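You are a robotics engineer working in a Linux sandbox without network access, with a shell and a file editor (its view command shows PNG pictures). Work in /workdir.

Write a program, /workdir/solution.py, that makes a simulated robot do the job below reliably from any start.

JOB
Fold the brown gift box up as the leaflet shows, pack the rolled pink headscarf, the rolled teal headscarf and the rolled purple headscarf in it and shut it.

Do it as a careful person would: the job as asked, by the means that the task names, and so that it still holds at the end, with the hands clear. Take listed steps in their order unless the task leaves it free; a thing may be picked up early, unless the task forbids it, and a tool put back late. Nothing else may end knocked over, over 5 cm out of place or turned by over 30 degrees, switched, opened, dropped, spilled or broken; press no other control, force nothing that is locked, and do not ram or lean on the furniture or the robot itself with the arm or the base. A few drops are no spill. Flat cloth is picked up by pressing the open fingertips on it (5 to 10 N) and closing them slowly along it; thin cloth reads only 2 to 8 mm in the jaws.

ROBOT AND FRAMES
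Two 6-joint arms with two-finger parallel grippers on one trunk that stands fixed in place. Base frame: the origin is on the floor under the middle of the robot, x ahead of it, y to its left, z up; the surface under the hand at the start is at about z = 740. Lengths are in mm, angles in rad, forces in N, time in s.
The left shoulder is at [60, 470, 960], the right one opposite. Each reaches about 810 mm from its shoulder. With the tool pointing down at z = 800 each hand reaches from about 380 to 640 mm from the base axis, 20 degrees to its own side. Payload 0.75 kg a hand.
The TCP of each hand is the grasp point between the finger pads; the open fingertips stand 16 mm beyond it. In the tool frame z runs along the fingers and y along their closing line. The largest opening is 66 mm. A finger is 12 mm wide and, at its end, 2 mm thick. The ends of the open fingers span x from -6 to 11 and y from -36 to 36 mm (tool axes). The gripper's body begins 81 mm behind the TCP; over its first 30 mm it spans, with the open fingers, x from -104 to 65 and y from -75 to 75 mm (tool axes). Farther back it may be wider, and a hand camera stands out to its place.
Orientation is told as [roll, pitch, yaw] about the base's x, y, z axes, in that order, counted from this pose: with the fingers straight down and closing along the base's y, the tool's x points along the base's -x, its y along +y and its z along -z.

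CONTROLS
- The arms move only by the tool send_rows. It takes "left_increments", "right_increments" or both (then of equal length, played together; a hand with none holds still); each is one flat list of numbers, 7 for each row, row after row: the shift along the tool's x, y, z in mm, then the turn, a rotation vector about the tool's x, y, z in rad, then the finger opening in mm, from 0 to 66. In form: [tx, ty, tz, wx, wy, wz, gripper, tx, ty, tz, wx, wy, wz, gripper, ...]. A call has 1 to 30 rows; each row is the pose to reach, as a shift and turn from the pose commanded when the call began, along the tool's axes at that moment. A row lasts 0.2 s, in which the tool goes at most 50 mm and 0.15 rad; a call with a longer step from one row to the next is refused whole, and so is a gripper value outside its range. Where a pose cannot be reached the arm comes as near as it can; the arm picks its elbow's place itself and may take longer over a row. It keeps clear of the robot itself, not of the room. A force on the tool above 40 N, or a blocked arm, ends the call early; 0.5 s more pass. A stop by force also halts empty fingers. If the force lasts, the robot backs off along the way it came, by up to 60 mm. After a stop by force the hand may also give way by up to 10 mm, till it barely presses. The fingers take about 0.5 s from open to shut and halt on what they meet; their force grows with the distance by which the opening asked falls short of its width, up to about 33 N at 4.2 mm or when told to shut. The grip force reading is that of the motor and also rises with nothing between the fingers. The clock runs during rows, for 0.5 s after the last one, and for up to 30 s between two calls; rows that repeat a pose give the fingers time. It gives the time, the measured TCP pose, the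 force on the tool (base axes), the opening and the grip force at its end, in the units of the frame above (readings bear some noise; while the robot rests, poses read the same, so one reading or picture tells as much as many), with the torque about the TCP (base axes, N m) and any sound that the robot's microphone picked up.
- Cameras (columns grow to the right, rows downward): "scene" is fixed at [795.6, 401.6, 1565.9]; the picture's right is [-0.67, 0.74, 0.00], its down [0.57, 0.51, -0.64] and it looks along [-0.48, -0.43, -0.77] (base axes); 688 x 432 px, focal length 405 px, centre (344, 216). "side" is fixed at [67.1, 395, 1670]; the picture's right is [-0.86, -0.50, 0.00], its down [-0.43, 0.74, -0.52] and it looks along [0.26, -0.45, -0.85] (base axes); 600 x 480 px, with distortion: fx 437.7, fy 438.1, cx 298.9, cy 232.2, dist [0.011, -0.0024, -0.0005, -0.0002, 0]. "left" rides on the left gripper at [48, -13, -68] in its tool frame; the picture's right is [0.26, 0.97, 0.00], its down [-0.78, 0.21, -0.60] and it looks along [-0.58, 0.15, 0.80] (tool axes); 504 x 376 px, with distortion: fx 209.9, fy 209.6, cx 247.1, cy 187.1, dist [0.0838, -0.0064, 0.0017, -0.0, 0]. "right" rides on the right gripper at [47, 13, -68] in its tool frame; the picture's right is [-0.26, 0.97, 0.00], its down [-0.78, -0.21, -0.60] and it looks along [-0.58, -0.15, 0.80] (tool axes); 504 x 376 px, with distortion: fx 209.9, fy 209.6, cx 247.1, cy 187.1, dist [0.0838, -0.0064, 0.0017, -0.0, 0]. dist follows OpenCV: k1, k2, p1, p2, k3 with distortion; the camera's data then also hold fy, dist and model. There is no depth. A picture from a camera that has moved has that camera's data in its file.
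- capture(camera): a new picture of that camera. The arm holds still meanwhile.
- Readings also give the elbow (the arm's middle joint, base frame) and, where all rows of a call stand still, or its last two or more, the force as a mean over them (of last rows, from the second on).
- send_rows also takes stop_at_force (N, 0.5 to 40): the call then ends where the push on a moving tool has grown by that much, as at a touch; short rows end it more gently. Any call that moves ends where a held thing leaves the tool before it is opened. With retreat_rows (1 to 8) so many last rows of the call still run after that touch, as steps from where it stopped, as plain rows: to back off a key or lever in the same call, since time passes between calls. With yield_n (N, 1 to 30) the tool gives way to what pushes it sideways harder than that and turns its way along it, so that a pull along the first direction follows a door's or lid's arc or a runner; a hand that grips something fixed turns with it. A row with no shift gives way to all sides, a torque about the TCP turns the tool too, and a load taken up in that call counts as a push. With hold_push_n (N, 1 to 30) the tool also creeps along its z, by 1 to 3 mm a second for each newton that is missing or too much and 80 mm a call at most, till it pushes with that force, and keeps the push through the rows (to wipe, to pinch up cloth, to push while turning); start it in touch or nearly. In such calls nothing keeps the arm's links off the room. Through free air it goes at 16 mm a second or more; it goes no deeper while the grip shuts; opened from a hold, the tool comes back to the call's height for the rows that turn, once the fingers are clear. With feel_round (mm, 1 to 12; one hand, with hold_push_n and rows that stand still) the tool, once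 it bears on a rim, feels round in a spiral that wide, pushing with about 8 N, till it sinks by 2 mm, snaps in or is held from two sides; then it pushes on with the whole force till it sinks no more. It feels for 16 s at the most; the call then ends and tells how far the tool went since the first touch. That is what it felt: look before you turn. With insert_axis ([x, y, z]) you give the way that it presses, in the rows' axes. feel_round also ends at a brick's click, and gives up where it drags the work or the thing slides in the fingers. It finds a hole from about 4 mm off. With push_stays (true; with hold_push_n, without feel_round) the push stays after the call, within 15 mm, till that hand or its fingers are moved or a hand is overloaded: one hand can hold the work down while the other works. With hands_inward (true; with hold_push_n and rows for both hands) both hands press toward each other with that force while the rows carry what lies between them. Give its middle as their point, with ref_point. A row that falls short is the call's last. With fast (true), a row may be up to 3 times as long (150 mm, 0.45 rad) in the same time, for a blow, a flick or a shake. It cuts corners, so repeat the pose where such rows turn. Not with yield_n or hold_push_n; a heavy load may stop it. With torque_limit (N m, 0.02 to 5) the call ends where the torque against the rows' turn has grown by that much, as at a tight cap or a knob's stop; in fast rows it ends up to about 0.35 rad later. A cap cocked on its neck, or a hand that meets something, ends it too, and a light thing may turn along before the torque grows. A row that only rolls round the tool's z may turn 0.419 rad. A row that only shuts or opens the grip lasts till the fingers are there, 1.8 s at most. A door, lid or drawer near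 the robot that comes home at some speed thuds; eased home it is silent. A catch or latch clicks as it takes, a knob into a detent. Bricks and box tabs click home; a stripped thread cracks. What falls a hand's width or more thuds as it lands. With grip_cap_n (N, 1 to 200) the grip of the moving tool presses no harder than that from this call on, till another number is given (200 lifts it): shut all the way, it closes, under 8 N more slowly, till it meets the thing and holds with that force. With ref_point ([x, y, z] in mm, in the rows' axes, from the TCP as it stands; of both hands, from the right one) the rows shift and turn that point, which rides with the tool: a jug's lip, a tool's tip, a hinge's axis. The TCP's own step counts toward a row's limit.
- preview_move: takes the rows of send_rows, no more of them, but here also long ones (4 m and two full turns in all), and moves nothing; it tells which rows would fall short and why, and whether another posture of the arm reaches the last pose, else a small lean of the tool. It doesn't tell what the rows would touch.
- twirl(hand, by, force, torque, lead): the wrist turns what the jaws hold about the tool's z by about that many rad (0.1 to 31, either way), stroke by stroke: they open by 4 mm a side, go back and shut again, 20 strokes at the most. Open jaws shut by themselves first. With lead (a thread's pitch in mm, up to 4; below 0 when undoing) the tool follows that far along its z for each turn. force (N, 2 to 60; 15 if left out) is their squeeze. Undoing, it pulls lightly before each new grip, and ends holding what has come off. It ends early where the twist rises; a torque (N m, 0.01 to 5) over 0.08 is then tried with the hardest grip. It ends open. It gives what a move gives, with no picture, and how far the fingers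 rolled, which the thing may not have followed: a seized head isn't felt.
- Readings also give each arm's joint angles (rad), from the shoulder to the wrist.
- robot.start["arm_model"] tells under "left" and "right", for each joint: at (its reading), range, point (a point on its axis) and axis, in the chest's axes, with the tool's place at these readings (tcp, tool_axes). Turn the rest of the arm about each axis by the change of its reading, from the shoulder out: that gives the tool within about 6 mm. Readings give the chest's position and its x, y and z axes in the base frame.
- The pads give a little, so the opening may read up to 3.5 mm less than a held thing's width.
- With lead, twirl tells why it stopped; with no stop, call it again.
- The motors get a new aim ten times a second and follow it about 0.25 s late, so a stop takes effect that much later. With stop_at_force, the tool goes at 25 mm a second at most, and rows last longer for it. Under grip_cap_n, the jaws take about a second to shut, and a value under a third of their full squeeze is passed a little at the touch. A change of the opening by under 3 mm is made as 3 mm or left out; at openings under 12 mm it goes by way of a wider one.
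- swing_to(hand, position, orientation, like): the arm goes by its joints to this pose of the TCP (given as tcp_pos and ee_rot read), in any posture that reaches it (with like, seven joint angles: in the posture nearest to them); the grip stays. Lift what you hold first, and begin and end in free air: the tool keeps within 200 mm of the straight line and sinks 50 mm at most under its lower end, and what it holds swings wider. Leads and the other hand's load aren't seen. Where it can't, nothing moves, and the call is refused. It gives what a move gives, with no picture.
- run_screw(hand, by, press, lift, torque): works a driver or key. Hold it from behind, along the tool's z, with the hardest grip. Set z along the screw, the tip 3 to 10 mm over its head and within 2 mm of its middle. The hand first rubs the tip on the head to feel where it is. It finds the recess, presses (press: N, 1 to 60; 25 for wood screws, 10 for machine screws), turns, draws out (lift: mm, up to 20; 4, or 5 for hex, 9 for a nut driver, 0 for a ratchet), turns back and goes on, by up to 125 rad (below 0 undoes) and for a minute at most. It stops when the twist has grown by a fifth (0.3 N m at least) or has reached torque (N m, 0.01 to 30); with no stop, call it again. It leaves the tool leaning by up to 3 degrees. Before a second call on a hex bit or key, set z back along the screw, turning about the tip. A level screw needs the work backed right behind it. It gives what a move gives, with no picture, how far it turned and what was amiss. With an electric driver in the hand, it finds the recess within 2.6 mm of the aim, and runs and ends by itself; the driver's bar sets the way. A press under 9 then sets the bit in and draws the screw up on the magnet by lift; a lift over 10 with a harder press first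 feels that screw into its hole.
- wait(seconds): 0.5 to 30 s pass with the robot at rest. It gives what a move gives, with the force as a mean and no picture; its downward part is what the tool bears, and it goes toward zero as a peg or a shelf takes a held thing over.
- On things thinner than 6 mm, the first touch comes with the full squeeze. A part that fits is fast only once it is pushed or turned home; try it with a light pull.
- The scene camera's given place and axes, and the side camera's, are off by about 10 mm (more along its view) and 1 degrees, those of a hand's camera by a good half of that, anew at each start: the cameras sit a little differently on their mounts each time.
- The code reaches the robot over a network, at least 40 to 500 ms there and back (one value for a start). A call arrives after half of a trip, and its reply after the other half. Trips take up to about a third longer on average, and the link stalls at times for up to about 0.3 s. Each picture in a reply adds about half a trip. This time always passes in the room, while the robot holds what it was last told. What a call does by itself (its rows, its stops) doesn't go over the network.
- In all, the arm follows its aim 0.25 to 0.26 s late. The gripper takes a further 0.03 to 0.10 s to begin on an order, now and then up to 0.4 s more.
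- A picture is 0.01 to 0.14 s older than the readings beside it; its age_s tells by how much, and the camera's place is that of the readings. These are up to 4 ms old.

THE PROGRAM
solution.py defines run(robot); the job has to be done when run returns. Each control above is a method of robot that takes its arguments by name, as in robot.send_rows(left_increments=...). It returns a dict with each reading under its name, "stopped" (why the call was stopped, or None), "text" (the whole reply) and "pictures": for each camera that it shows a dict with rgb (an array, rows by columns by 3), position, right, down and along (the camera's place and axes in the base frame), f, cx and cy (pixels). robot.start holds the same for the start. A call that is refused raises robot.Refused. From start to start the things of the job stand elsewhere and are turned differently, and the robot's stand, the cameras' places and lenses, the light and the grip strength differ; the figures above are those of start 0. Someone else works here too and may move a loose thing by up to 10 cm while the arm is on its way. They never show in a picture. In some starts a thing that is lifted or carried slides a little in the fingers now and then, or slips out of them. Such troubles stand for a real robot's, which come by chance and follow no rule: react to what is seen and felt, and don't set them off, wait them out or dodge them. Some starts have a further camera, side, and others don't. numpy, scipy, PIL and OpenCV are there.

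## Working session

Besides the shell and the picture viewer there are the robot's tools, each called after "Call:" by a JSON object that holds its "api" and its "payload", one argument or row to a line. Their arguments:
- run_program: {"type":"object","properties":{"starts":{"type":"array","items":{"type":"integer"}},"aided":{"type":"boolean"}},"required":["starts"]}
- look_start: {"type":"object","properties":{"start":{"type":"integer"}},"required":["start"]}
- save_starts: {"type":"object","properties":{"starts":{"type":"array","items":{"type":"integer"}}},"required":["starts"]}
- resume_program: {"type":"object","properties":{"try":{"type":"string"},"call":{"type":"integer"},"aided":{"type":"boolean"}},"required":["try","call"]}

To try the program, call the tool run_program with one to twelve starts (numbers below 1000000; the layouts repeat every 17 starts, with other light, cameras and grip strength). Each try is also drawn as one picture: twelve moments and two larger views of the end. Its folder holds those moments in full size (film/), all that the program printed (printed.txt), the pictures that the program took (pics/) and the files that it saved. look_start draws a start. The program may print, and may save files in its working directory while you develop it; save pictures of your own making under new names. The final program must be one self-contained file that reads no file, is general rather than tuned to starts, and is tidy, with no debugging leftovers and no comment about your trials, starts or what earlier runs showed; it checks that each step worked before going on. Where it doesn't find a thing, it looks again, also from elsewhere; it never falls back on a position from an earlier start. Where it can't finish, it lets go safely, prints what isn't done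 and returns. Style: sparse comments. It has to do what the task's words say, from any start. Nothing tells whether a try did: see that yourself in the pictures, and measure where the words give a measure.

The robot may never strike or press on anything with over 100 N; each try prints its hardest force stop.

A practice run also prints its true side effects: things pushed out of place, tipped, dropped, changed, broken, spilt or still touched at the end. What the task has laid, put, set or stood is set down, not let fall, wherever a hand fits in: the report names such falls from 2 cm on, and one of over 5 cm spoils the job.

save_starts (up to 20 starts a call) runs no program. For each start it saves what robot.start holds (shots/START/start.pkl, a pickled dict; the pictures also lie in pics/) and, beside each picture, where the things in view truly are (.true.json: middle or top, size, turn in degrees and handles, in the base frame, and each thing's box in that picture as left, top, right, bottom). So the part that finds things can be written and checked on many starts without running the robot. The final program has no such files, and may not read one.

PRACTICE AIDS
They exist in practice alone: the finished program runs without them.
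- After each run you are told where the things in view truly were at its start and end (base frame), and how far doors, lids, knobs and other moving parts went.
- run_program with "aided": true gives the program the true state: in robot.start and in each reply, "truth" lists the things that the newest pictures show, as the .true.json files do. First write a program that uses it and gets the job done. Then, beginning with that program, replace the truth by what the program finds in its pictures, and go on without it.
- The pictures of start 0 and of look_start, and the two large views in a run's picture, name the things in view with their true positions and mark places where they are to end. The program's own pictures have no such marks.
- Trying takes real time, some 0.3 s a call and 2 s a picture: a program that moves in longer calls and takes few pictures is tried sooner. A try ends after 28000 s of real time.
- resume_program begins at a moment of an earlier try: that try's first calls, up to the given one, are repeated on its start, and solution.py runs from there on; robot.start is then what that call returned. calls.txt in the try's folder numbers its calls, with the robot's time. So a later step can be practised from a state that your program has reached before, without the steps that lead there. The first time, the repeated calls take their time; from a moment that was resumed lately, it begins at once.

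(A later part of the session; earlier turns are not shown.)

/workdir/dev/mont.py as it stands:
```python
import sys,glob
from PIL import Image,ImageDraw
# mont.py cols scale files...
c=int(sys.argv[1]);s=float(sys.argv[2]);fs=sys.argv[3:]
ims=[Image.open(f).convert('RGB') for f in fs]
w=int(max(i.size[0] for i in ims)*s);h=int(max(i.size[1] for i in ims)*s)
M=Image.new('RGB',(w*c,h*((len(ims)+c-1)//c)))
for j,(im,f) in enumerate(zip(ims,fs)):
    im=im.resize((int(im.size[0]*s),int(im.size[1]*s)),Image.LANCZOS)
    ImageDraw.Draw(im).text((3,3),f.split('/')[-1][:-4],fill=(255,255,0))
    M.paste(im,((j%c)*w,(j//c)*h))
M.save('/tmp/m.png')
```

View /tmp/m.png

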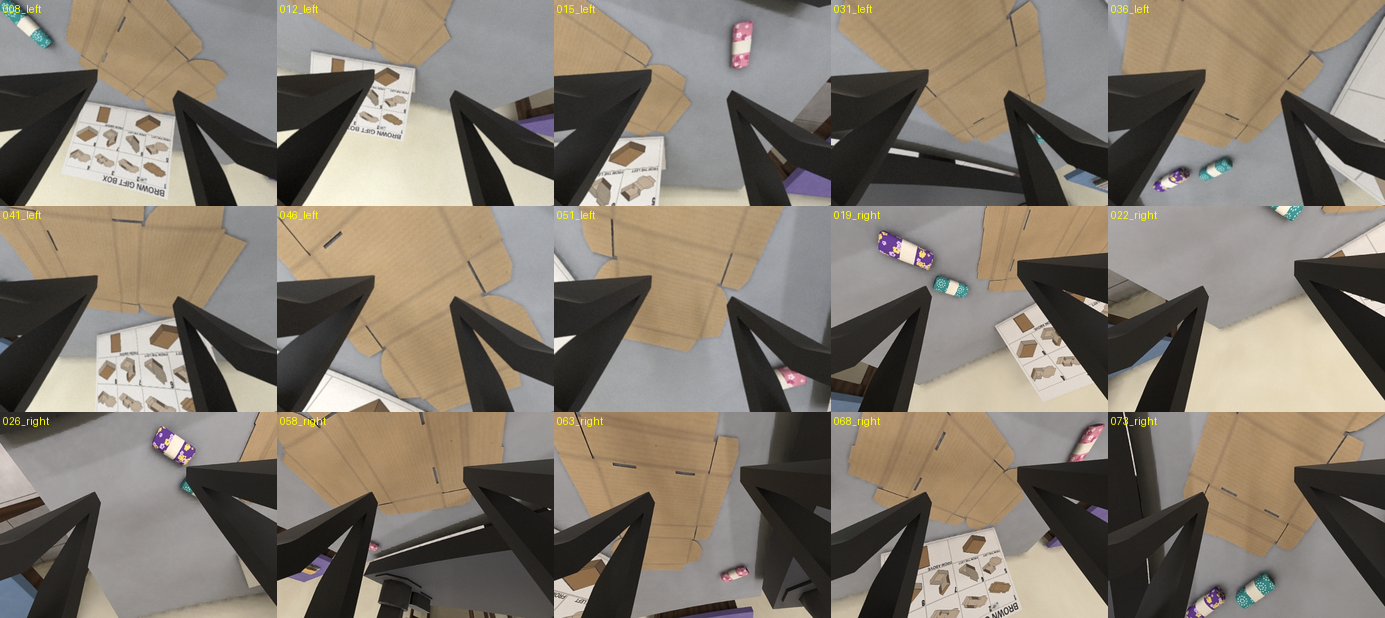

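```bash
cd /workdir && cat src/50_moves.py; cat src/10_kin.py | sed -n 60,165p
```

```text
# ---------------------------------------------------------------- moving about

BRACE = vec(0.55, 0.55, 0)


def worth(room):
    return min(room, 9 + 0.25 * room)


def card_room(gap):
    return min(12 + gap, 3 + 2 * gap)


class Move:
    def __init__(self, hand, poses, width, cost, how=None):
        self.hand, self.poses, self.width, self.cost, self.how = hand, poses, width, cost, how
        self.path, self.shapes, self.room, self.aim = [], [], 0.0, None

    def lean_on(self, force, index):
        """The posture that the arm is told while it pushes; the robot keeps that clear of the other arm's, too."""
        q = self.path[index]
        self.aim = Shape(self.hand, q + self.hand.give(q, force), self.shapes[index].width)
        return self


class Mover(Rig):
    """Moves the hands round what is on the table."""

    def __init__(self, robot):
        super().__init__(robot)
        self.box, self.leaflet, self.scarves, self.setbacks = None, None, {}, 0

    def things(self):
        clouds = [s.points() for s in self.scarves.values() if s] + ([self.box.points()] if self.box else [])
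        return np.vstack(clouds + [np.zeros((1, 3))])

    def shape(self, hand):
        return Shape(hand, hand.goal, hand.grip)

    def joints(self, hand, poses, slack=10):
        path = []
        for pose in poses:
            q = hand.solve(*pose, slack)
            if q is None or path and np.abs(q - path[-1]).max() > 1.2:
                return None
            path.append(q)
        return path

    def follow(self, hand, poses, grip=None, push=None, slack=10, **options):
        """While this hand pushes, a hand that holds the box down leans the other way."""
        path, other = self.joints(hand, poses, slack), self.other(hand)
        if path is None:
            raise Failed(f"the {hand.name} hand can't reach")
        paths = {hand: list(zip(path, np.broadcast_to(hand.grip if grip is None else grip, len(path))))}
        pushes = {} if push is None else {hand: np.array(push)}
        if pushes and other.holding is not None:
            paths[other], pushes[other] = [(other.goal, other.grip)], other.holding - pushes[hand] * BRACE
        self.play(paths, pushes, **options)

    def slide(self, hand, pose, grip=None, step=25, **options):
        self.follow(hand, between(hand.pose(hand.goal), pose, step), grip, **options)

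    def route(self, hand, q, width):
        """The clearest of some ways to a posture: straight there, or up, across and down."""
        things, other = self.things(), self.shape(self.other(hand))
        ends = hand.pose(hand.goal), hand.pose(q)

        def gap(q):
            s = Shape(hand, q, width)
            return min(room_gap(s, self.leaflet), s.gap(things), s.gap_to_arm(other), s.fingers[:, 2].min() - TABLE)

        def way_up(pose, q, height, back):
            top = pose[0] - back * pose[1][:, 2] * (1, 1, 0) + UP * max(height - pose[0][2], 0), pose[1]
            path = [q]
            for step in between(pose, top, 25):
                if (nxt := hand.solve(*step)) is None or np.abs(nxt - path[-1]).max() > 0.5:
                    break
                path.append(nxt)
            return path

        best = None
        first, last = gap(hand.goal), gap(q)
        for height, back, home in [(0, 0, False)] + [(TABLE + h, b, home) for home in (False, True)
                                                     for h in (70, 120, 190, 270) for b in (0, h)]:
            up, down = way_up(ends[0], hand.goal, height, back), way_up(ends[1], q, height, back)
            stops = [up[-1]] + [self.home(hand)] * home + [down[-1]]
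            path = up[1:] + [x for a, b in zip(stops, stops[1:]) for x in joint_line(a, b)] + down[-2::-1]
            places = np.array([hand.pose(x)[0] for x in path])
            need = np.minimum(20, np.minimum(first + 0.1 * np.linalg.norm(places - ends[0][0], axis=1),
                                             last + 0.1 * np.linalg.norm(places - ends[1][0], axis=1)) - 2)
            gaps = np.array([gap(x) for x in path])
            if best is None or (gaps - need).min() > best[0]:
                best = (gaps - need).min(), path, places, gaps
            if best[0] >= 0:
                break
        # The arm cuts corners by about half a step, so steps are short where room is scarce.
        spare, path, places, gaps = best
        steps = np.linalg.norm(np.diff(np.vstack([ends[0][0], places]), axis=0), axis=1)
        parts = np.ceil(steps / np.maximum(10, 1.2 * np.minimum(gaps, np.r_[first, gaps[:-1]])) + 1e-6).astype(int)
        return spare, [x for a, b, n in zip([hand.goal] + path, path, parts) for x in np.linspace(a, b, n + 1)[1:]]

    def go(self, hand, pose, grip=None):
        q, grip = hand.solve(*pose, 10), hand.grip if grip is None else grip
        if q is None:
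            raise Failed(f"the {hand.name} hand can't reach")
        spare, path = self.route(hand, q, max(grip, hand.grip))
        other = self.other(hand)
        if spare < 0 and other.holding is None and np.abs(other.goal - self.home(other)).max() > 0.1:
            self.play({other: [(x, other.grip) for x in self.route(other, self.home(other), other.grip)[1]]})
            spare, path = self.route(hand, q, max(grip, hand.grip))
        if spare < -15:
            raise Failed(f"no free way for the {hand.name} hand")
        start = hand.pose(hand.goal)[0]
        early = [np.linalg.norm(hand.pose(x)[0] - start) < 50 and i < len(path) - 4 for i, x in enumerate(path)]
        self.play({hand: [(x, min(grip, hand.grip) if near else grip) for x, near in zip(path, early)]})

    @staticmethod
    def home_pose(hand):
        return vec(290, 370 * hand.side, 990), aim(-UP, (-1, 0, 0))

    def home(self, hand):
        return hand.solve(*self.home_pose(hand))

    def park(self, *hands):
        for hand in hands:
            self.go(hand, self.home_pose(hand))

    def rate(self, options, avoid, card=card_room, until=99, shy=0):
        """The moves that the arms can make, best first, and somewhat shuffled after setbacks.

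        The points to avoid count for the first `until` poses of each. A pressing hand is aimed beyond
        its place, so it keeps `shy` millimetres more from the robot's stand.
        """
        rated, chance = [], np.random.default_rng(self.setbacks)
        for move in options:
            move.cost += chance.uniform(-2, 3) * (self.setbacks > 1)
            path = move.path = self.joints(move.hand, move.poses, 0)
            if path is None:
                continue
            move.room = min([ease(q) + 8 for q in path] + [22])
            for q, width in zip(path, np.broadcast_to(move.width, len(path))):
                move.shapes.append(shape := Shape(move.hand, q, width))
                gap = shape.gap(avoid) if len(move.shapes) <= until else 48
                move.room = min(move.room, room_gap(shape, self.leaflet, shy), card(gap))
                if move.room <= -3:
                    break
            else:
                rated.append(move)
        return sorted(rated, key=lambda m: m.cost - worth(m.room))

    @staticmethod
    def pair(works, holds):
        """The best move of one hand together with a hold by the other."""
        best = -99, None, None
        hope = lambda pair: worth(min(m.room for m in pair)) - sum(m.cost for m in pair)
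        pairs = sorted((p for p in product(works, holds) if p[0].hand is not p[1].hand), key=hope, reverse=True)
        for work, hold in pairs[:6000]:
            room, cost = min(work.room, hold.room), work.cost + hold.cost
            if worth(room) - cost <= best[0]:
                break
            if work.aim and hold.aim:
                room = min(room, work.aim.gap_to_arm(hold.aim))
            for shape in work.shapes[::-1]:
                if room > -3 and worth(room) - cost > best[0]:
                    room = min(room, shape.gap_to_arm(hold.shapes[-1]) - 3)
            if room > -3 and worth(room) - cost > best[0]:
                best = worth(room) - cost, work, hold
        if not best[1]:
            raise Failed("no room for both hands")
        return best

    def holds(self, spots, avoid, hands=None, later=(), width=36, height=CARD, leans=(20, 33, 43)):
        """Ways to press both tips on flat card, now and as the box lies later."""
        options, box = [], self.box
        for hand, (cost, spot), lean, way, flip in product(hands or self.hands, spots, leans, (-60, -30, 0, 30), (1, -1)):
            back = rot_z(hand.side * rad(90 - way))[:, 0]
            R = aim(-UP * np.cos(rad(lean)) - back * np.sin(rad(lean)), back * flip)
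            poses = [touch_pose(b.at(*spot, height), rot_z(b.yaw - box.yaw) @ R) for b in (box, *later)]
            options.append(Move(hand, [raised(poses[0], 25)] + poses, width, cost + lean / 12 + abs(way) / 40, (spot, R)))
        return self.rate(options, avoid, until=2, shy=11)

    def make_room(self, move):
        other = self.other(move.hand)
        if other.holding is None and min(s.gap_to_arm(self.shape(other)) for s in move.shapes) < 30:
            self.park(other)

    def hold(self, move, force):
        hand = move.hand
        self.make_room(move)
        self.go(hand, move.poses[0], move.width)
        self.confirm(hand)
        self.slide(hand, raised(move.poses[1], 1), step=8)
        hand.holding = self.press(hand, -UP * force)
        hand.anchor = hand.tip()
        return hand.holding

    def leaflet_gap(self, points):
        return self.leaflet.gap(points).min() if self.leaflet else 99.0

    def track(self, target):
        """Places of the box on its way to a target, kept back from the leaflet."""
        start, end = (vec(b.x, b.y, b.yaw) for b in (self.box, target))
        count = int(np.abs((end - start) * (1, 1, 250)).max() / 6) + 3
        places = start + np.clip(np.arange(-15, count + 16) / count, 0, 1)[:, None] * (end - start)
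        need = min(6, *(self.leaflet_gap(b.points()) for b in (self.box, target))) - 0.5
        for place in places:
            while self.leaflet_gap(Box(*place, target.angles).points()) < need:
                place[0] -= 3
        order = np.arange(len(places))
        places[:, 0] = (places[:, 0] + 9 * np.abs(order - order[:, None])).min(1)
        keep = np.r_[True, np.abs(np.diff(places, axis=0)).max(1) > 1e-6]
        return [Box(*place, target.angles) for place in places[keep]]

    def drag(self, track, avoid):
        """Slides the box over the table under both hands."""
        box, later = self.box, track[len(track) // 3::len(track) // 3 + 1] + track[-1:]
        flat = lambda *names: all(abs(box.angles[n]) < 4 for n in names)
        fore = [25, -10, -40] + [-98] * flat("front") + [-150] * flat("front", "top")
        hind = [165, 200, 232] + [272] * flat("flap")
        right, left = (self.holds([(abs(x) / 20 + abs(y - ys[-1]) / 12, (x, y)) for x in (-35, 0, 35) for y in ys], avoid, [hand], later,
                                  leans=(8, 22, 38)) for hand, ys in ((self.right, fore), (self.left, hind)))
        _, *moves = self.pair(right, left)
        paths = {}
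        for m in moves:
            spot, R = m.how
            path = self.joints(m.hand, [touch_pose(b.at(*spot, CARD), rot_z(b.yaw - box.yaw) @ R) for b in track])
            if path is None:
                raise Failed("the box can't be dragged there")
            paths[m.hand] = [(q, m.width) for q in path]
        down = {m.hand: self.hold(m, 16) for m in moves}
        for hand in paths:
            hand.holding = None
        pull, done, count = dict.fromkeys(paths, 7.0), 0, 0
        while done < len(track) + 24:
            count = min(count + 1, 6)
            parts = {h: path[done:done + count] or path[-1:] for h, path in paths.items()}
            ahead = {h: (h.pose(part[-1][0])[0] - h.pose()[0]) * (1, 1, 0) for h, part in parts.items()}
            ways = {h: a / max(np.linalg.norm(a), 5) for h, a in ahead.items()}
            # A hand that slides away from its shoulder digs in.
            relief = {h: 6 * max(ways[h] @ unit((h.tip() - h.shoulder) * (1, 1, 0)), 0) for h in paths}
            self.play({h: part + part[-1:] * (len(part) < 3) for h, part in parts.items()},
                      {h: down[h] + relief[h] * UP + pull[h] * ways[h] for h in paths})
            lags = {h: h.pose(h.goal)[0] - h.pose()[0] for h in paths}
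            for h, lag in lags.items():
                pull[h] += np.clip(0.2 * lag @ ways[h], -2, 2)
                down[h] = down[h] + 0.4 * (h.force[2] - 16) * UP
            done += count
            if done >= len(track) and max(np.linalg.norm(lag[:2]) for lag in lags.values()) < 4:
                break
        self.debug(f"dragged to {vec(track[-1].x, track[-1].y, track[-1].yaw * 57.3)} lag {np.array(list(lags.values()))[:, :2].ravel()}")
        self.box = track[-1]
        for m in moves:
            self.unload(m.hand)
        for m in moves:
            self.lift(m.hand)

    def drive(self, hand, poses, grip=None, chunk=1, limit=30):
        """Follows poses on the box against a spring: what the arm trails by is added to its aim as it goes."""
        other, grips = self.other(hand), np.broadcast_to(hand.grip if grip is None else grip, len(poses))
        for end in [*range(chunk, len(poses), chunk), len(poses)]:
            part = slice((end - 1) // chunk * chunk, end)
            for _ in range(3 if chunk == 1 or end == len(poses) else 1):
                path = self.joints(hand, [(p + other.drift(), R) for p, R in poses[part]])
                if path is None:
                    return False
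                paths, push = {hand: list(zip(path, grips[part]))}, {}
                if other.holding is not None:
                    paths[other], push[other] = [(other.goal, other.grip)], other.holding + hand.force * BRACE
                self.play(paths, push)
                if np.linalg.norm(hand.force) > limit:
                    return False
                miss, part = self.miss(hand), slice(end - 1, end)
                hand.load = hand.load + 0.7 * (hand.goal - hand.q) * np.clip(miss - 1.5, 0, 12) / (miss + 1e-6)
                if miss < 4:
                    break
        return True

    def unload(self, hand):
        hand.goal, hand.load, hand.holding = hand.q.copy(), np.zeros(6), None

    def press(self, hand, force):
        """Leans the tips on what they touch; returns the push that the joints are told."""
        push = force * 0.8
        for _ in range(3):
            self.play({hand: [(hand.goal, hand.grip)] * 2}, {hand: push})
            lack = force + hand.force
            if np.linalg.norm(lack) < 0.2 * np.linalg.norm(force) + 1:
                break
            push = push + 0.7 * lack
        return push

    def lift(self, hand, by=25, grip=None):
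        self.unload(hand)
        self.play({hand: [(hand.goal, hand.grip)]}, {hand: np.zeros(3)})
        p, R = hand.pose()
        self.follow(hand, between((p, R), (p + by * UP, R), 10), grip, slack=40)

    def withdraw(self):
        """Lets go of everything and takes both hands up, whatever they touch."""
        self.realign()
        for hand in self.hands:
            hand.holding = None
        for hand in sorted(self.hands, key=lambda h: -h.pose()[0][2]):
            for way in (UP - hand.pose()[1][:, 2], UP, -hand.pose()[1][:, 2]):
                try:
                    if hand.pose()[0][2] < TABLE + 110:
                        grip = min(hand.width + 12 * (hand.squeeze > 4 and hand.width > 1.5), 66)
                        self.play({hand: [(hand.q, grip)] * 3}, {hand: np.zeros(3)}, grip_cap_n=200)
                        hand.laden = False
                        self.slide(hand, (hand.pose()[0] + 65 * unit(way), hand.pose()[1]), step=10, slack=25)
                    break
                except Failed:
                    continue


def wrap(a, period=2 * np.pi):
    return (a + period / 2) % period - period / 2


# ---------------------------------------------------------------- arms

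UPPER, FORE, REACH, TOOL, CRANK = 305.94, 300.0, 604.3, 199.7, 0.1974
Q_LOW = vec(-2.9, -1.7, 0.33, -2.9, 0.25, -2.95)
Q_HIGH = vec(2.9, 1.17, 3.0, 2.9, 2.12, 2.95)
STIFF = vec(70, 190, 190, 60, 110, 20)
BAND = vec(7, 12, 7, 4, 4, 7) / 1000
SAG = vec(0, 10, 3, 0, 4, 0) / 1000
MOST_GIVE = 64.0
TIP_X, TIP_Z = 2.6, 16.0


class Hand:
    """One arm. Its joints read off by `offset`, and trail their aim by `sag` and friction."""

    def __init__(self, name, reading):
        self.name = name
        self.side = 1 if name == "left" else -1
        self.shoulder = vec(60, 470 * self.side, 960)
        self.offset, self.shift, self.lean = np.zeros(6), np.zeros(3), np.eye(3)
        self.eye = vec(47.65, -12.75 * self.side, -68.4)
        self.eye_axes = np.array([[0.2558 * self.side, 0.9667, 0], [-0.7757, 0.2053 * self.side, -0.5967],
                                  [-0.5769, 0.1526 * self.side, 0.8024]]).T
        self.mount = None
        self.sag, self.way, self.load = SAG.copy(), np.zeros(6), np.zeros(6)
        self.read(reading)
        self.aimed = self.q.copy()
        self.goal = self.q.copy()
        self.grip, self.holding, self.laden = float(np.clip(self.width, 0, 66)), None, False

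    def read(self, r):
        mirror = vec(-1, 1, 1, -1, 1, -1) if self.side > 0 else 1
        self.q = np.array(r[self.name + "_joint angles"])[[0, 1, 3, 4, 5, 6]] * mirror
        self.width = r[self.name + "_width"]
        self.squeeze = r[self.name + "_grip_force"]
        self.force = np.array(r[self.name + "_force"], float)

    def chain(self, q):
        base = rot_z(q[0])
        fore = base @ rot_y(q[1] + q[2])
        R = fore @ rot_z(q[3]) @ rot_y(q[4]) @ rot_z(q[5])
        elbow = UPPER * (base @ rot_y(q[1] + CRANK))[:, 2]
        return elbow, elbow + FORE * fore[:, 2], R

    def nominal(self, q):
        _, wrist, R = self.chain(q)
        return self.shoulder + wrist + TOOL * R[:, 2], R

    def pose(self, q=None):
        _, wrist, R = self.chain((self.q if q is None else q) + self.offset)
        return self.shoulder + self.shift + self.lean @ (wrist + TOOL * R[:, 2]), self.lean @ R

    def solve(self, p, R, slack=0.0):
        """The joint readings for a true pose, or None if it is out of reach by more than slack."""
        w = self.lean.T @ (p - TOOL * R[:, 2] - self.shoulder - self.shift)
        if not 100 < np.linalg.norm(w) < REACH + slack:
            return None
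        d = min(np.linalg.norm(w), REACH)
        swing, dip = np.arctan2(w[1], w[0]), np.arctan2(np.hypot(w[0], w[1]), w[2])
        upper = dip - np.arccos((UPPER ** 2 + d * d - FORE ** 2) / (2 * UPPER * d))
        fore = dip + np.arccos((FORE ** 2 + d * d - UPPER ** 2) / (2 * FORE * d))
        M = (self.lean @ rot_z(swing) @ rot_y(fore)).T @ R
        q = vec(swing, upper - CRANK, fore - upper + CRANK, np.arctan2(M[1, 2], M[0, 2]),
                np.arccos(np.clip(M[2, 2], -1, 1)), np.arctan2(M[2, 1], -M[2, 0])) - self.offset
        legal = np.clip(q, Q_LOW, Q_HIGH)
        return legal if np.abs(legal - q).max() <= slack / 250 else None

    def jacobian(self, q, point=(TIP_X, 0, TIP_Z)):
        at = lambda p, R: p + R @ point
        here = at(*self.nominal(q))
        return np.stack([(at(*self.nominal(q + e)) - here) * 1e4 for e in np.eye(6) * 1e-4], 1)

    def give(self, q, force):
        """How far beyond a posture the joints have to be aimed for the tips to push with a force."""
        J = self.jacobian(q)
        give = J.T @ force / 1000 / STIFF
        return give * MOST_GIVE / max(np.linalg.norm(J @ give), MOST_GIVE)

    def stride(self, path, length):
        """The longest step on a joint path, as a share of what a row may go."""
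        poses = [self.nominal(q) for q in path]
        return max(max(np.linalg.norm(b - a) / length, np.linalg.norm(turn_of(A.T @ B)) / 0.135)
                   for (a, A), (b, B) in zip(poses, poses[1:]))

    def learn(self, change):
        self.sag = np.clip(self.sag + change, SAG - 0.02, SAG + 0.02)

    def tip(self):
        p, R = self.pose()
        return p + R @ (TIP_X, 0, TIP_Z)

    def drift(self):
        """How far the box has dragged a hand that holds it down."""
        return np.zeros(3) if self.holding is None else (self.tip() - self.anchor) * (1, 1, 0)

    def eye_pose(self, q=None):
        p, R = self.pose(q)
        return p + R @ self.eye, R @ self.eye_axes
```

```bash
cd /workdir/runs/061_start60/pics; ls | grep png | tail -75 | tr '\n' ' '; python3 /workdir/dev/mont.py 6 0.45 $(ls | grep png | tail -75 | head -30)
```

```text
337_left.png 340_right.png 361_left.png 366_right.png 370_left.png 374_left.png 377_left.png 396_left.png 399_right.png 423_left.png 427_right.png 431_left.png 435_left.png 459_left.png 464_right.png 468_left.png 472_right.png 493_left.png 498_right.png 502_left.png 506_right.png 523_left.png 527_right.png 531_left.png 535_left.png 548_right.png 551_right.png 572_left.png 576_right.png 580_left.png 585_right.png 603_left.png 607_right.png 611_left.png 614_left.png 630_right.png 633_right.png 710_left.png 715_right.png 719_left.png 723_right.png 745_left.png 750_right.png 754_left.png 758_right.png 773_left.png 776_left.png 797_left.png 800_right.png 803_left.png 806_right.png 827_left.png 831_right.png 835_left.png 838_left.png 852_right.png 855_right.png 881_left.png 885_right.png 889_left.png 893_right.png 908_left.png 911_left.png 925_left.png 929_right.png 933_left.png 936_right.png 955_left.png 959_left.png 973_left.png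 978_right.png 982_left.png 985_left.png 989_left.png 996_left.png 
```

View /tmp/m.png

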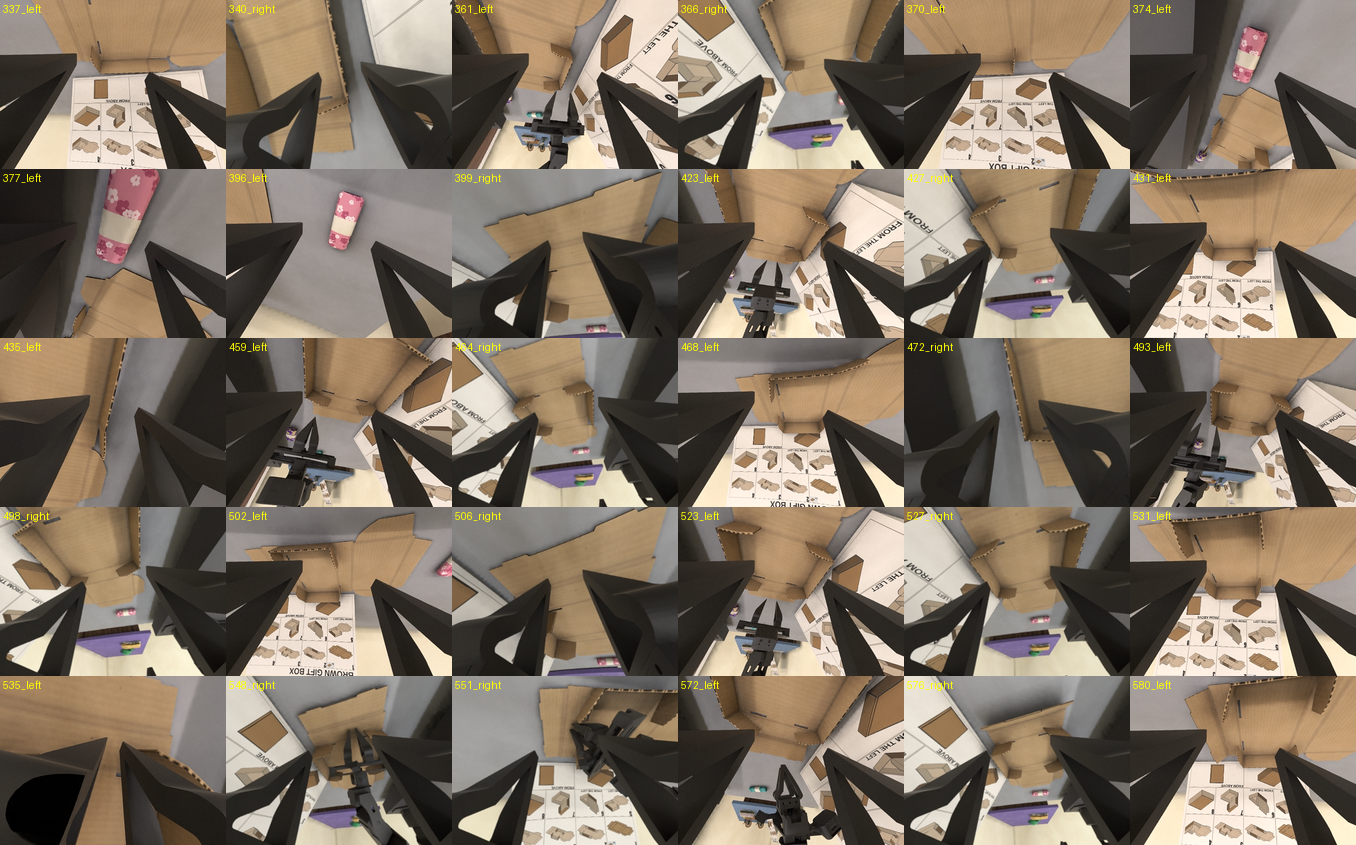

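```bash
cd /workdir/runs/061_start60/pics; ls | grep png | sort -n | awk -F_ '$1>=1000' | tr '\n' ' '; python3 /workdir/dev/mont.py 6 0.45 $(ls | grep png | sort -n | awk -F_ '$1>=1000' | head -30)
```

```text
1001_right.png 1005_left.png 1009_right.png 1012_right.png 1015_right.png 1018_left.png 1021_left.png 1024_left.png 1027_left.png 1029_left.png 1042_left.png 1046_right.png 1051_left.png 1055_right.png 1058_right.png 1061_right.png 1064_left.png 1067_left.png 1070_left.png 1073_right.png 1074_scene.png 1075_side.png 1078_right.png 1081_right.png 1084_right.png 1087_left.png 1090_left.png 1093_left.png 1096_right.png 1097_scene.png 1098_side.png 1104_left.png 1108_right.png 1112_left.png 1116_right.png 1119_right.png 1122_right.png 1125_left.png 1128_left.png 1131_left.png 1134_right.png 1135_scene.png 1136_side.png 1139_right.png 1142_right.png 1145_right.png 1148_left.png 1151_left.png 1154_left.png 1157_right.png 1158_scene.png 1159_side.png 1165_left.png 1169_right.png 1173_left.png 1177_right.png 1180_right.png 1183_right.png 1186_left.png 1189_left.png 1192_left.png 1195_right.png 1196_scene.png 1197_side.png 1200_right.png 1203_right.png 1206_right.png 1209_left.png 1212_left.png 1215_left.png 1218_right.png 1219_scene.png 1220_side.png 1226_left.png 1230_right.png 1234_left.png 1238_right.png 1241_right.png 1244_right.png 1247_left.png 1250_left.png 1253_left.png 1256_right.png 1257_scene.png 1258_side.png 1261_right.png 1264_right.png 1267_right.png 1270_left.png 1273_left.png 1276_left.png 1279_right.png 1280_scene.png 1281_side.png 1287_left.png 1291_right.png 1295_left.png 1299_right.png 1302_right.png 1305_right.png 1308_left.png 1311_left.png 1314_left.png 1317_right.png 1318_scene.png 1319_side.png 1322_right.png 1325_right.png 1328_right.png 1331_left.png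 1334_left.png 1337_left.png 1340_right.png 1341_scene.png 1342_side.png 1348_left.png 1352_right.png 1356_left.png 1360_right.png 1363_right.png 1366_right.png 1369_left.png 1372_left.png 1375_left.png 1378_right.png 1379_scene.png 1380_side.png 1383_right.png 1386_right.png 1389_right.png 1392_left.png 1395_left.png 1398_left.png 1401_right.png 1402_scene.png 1403_side.png 1409_left.png 1413_right.png 1417_left.png 
```

View /tmp/m.png

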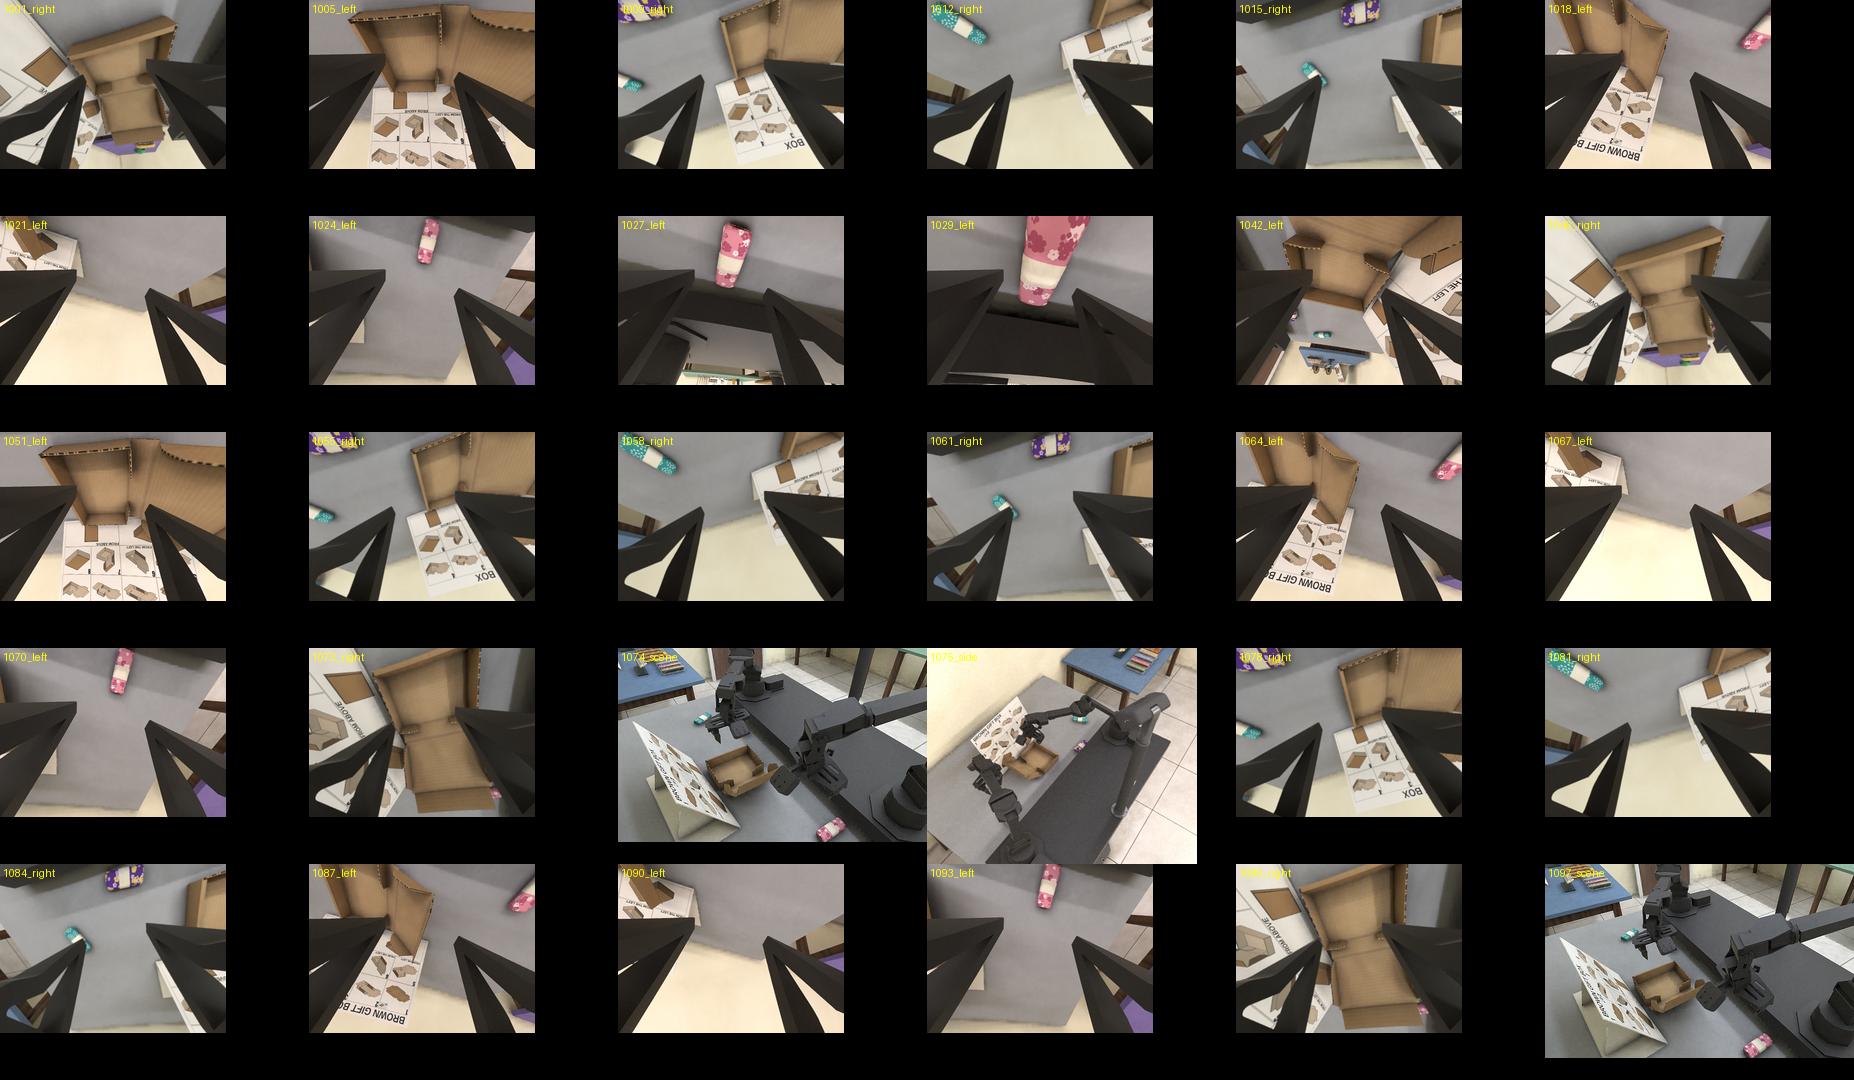

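```bash
cd /workdir/runs/061_start65/pics; ls | grep png | sort -n | awk -F_ '$1>=450' | tr '\n' ' '; grep -n -v "send_rows\|capture" ../calls.txt | head -20; python3 /workdir/dev/mont.py 6 0.55 $(ls | grep png | sort -n | awk -F_ '$1>=500' | head -30)
```

```text
451_left.png 455_right.png 459_left.png 462_left.png 483_left.png 487_right.png 492_left.png 496_right.png 519_left.png 524_right.png 528_left.png 531_right.png 550_left.png 554_right.png 558_left.png 561_left.png 573_right.png 576_right.png 585_left.png 589_right.png 594_left.png 597_left.png 607_right.png 610_right.png 620_left.png 624_right.png 628_left.png 631_left.png 645_right.png 648_right.png 668_left.png 672_right.png 676_left.png 680_left.png 693_right.png 696_right.png 771_left.png 775_right.png 780_left.png 784_right.png 806_left.png 810_right.png 814_left.png 818_left.png 888_left.png 892_right.png 896_left.png 900_right.png 919_left.png 923_right.png 928_left.png 931_left.png 1001_left.png 1005_right.png 1009_left.png 1012_left.png 1081_left.png 1085_right.png 1089_left.png 1092_left.png 1158_left.png 1162_right.png 1166_left.png 1170_right.png 1193_left.png 1197_right.png 1201_left.png 1204_left.png 1276_left.png 1280_right.png 1284_left.png 1287_left.png 1355_left.png 1359_right.png 1363_left.png 1366_left.png 1440_left.png 1444_right.png 1448_left.png 524:524 1119.8 s swing_to
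525:525 1120.7 s swing_to
557:557 1206.4 s swing_to
558:558 1207.3 s swing_to
1380:1380 2609.8 s swing_to
1381:1381 2610.8 s swing_to
```

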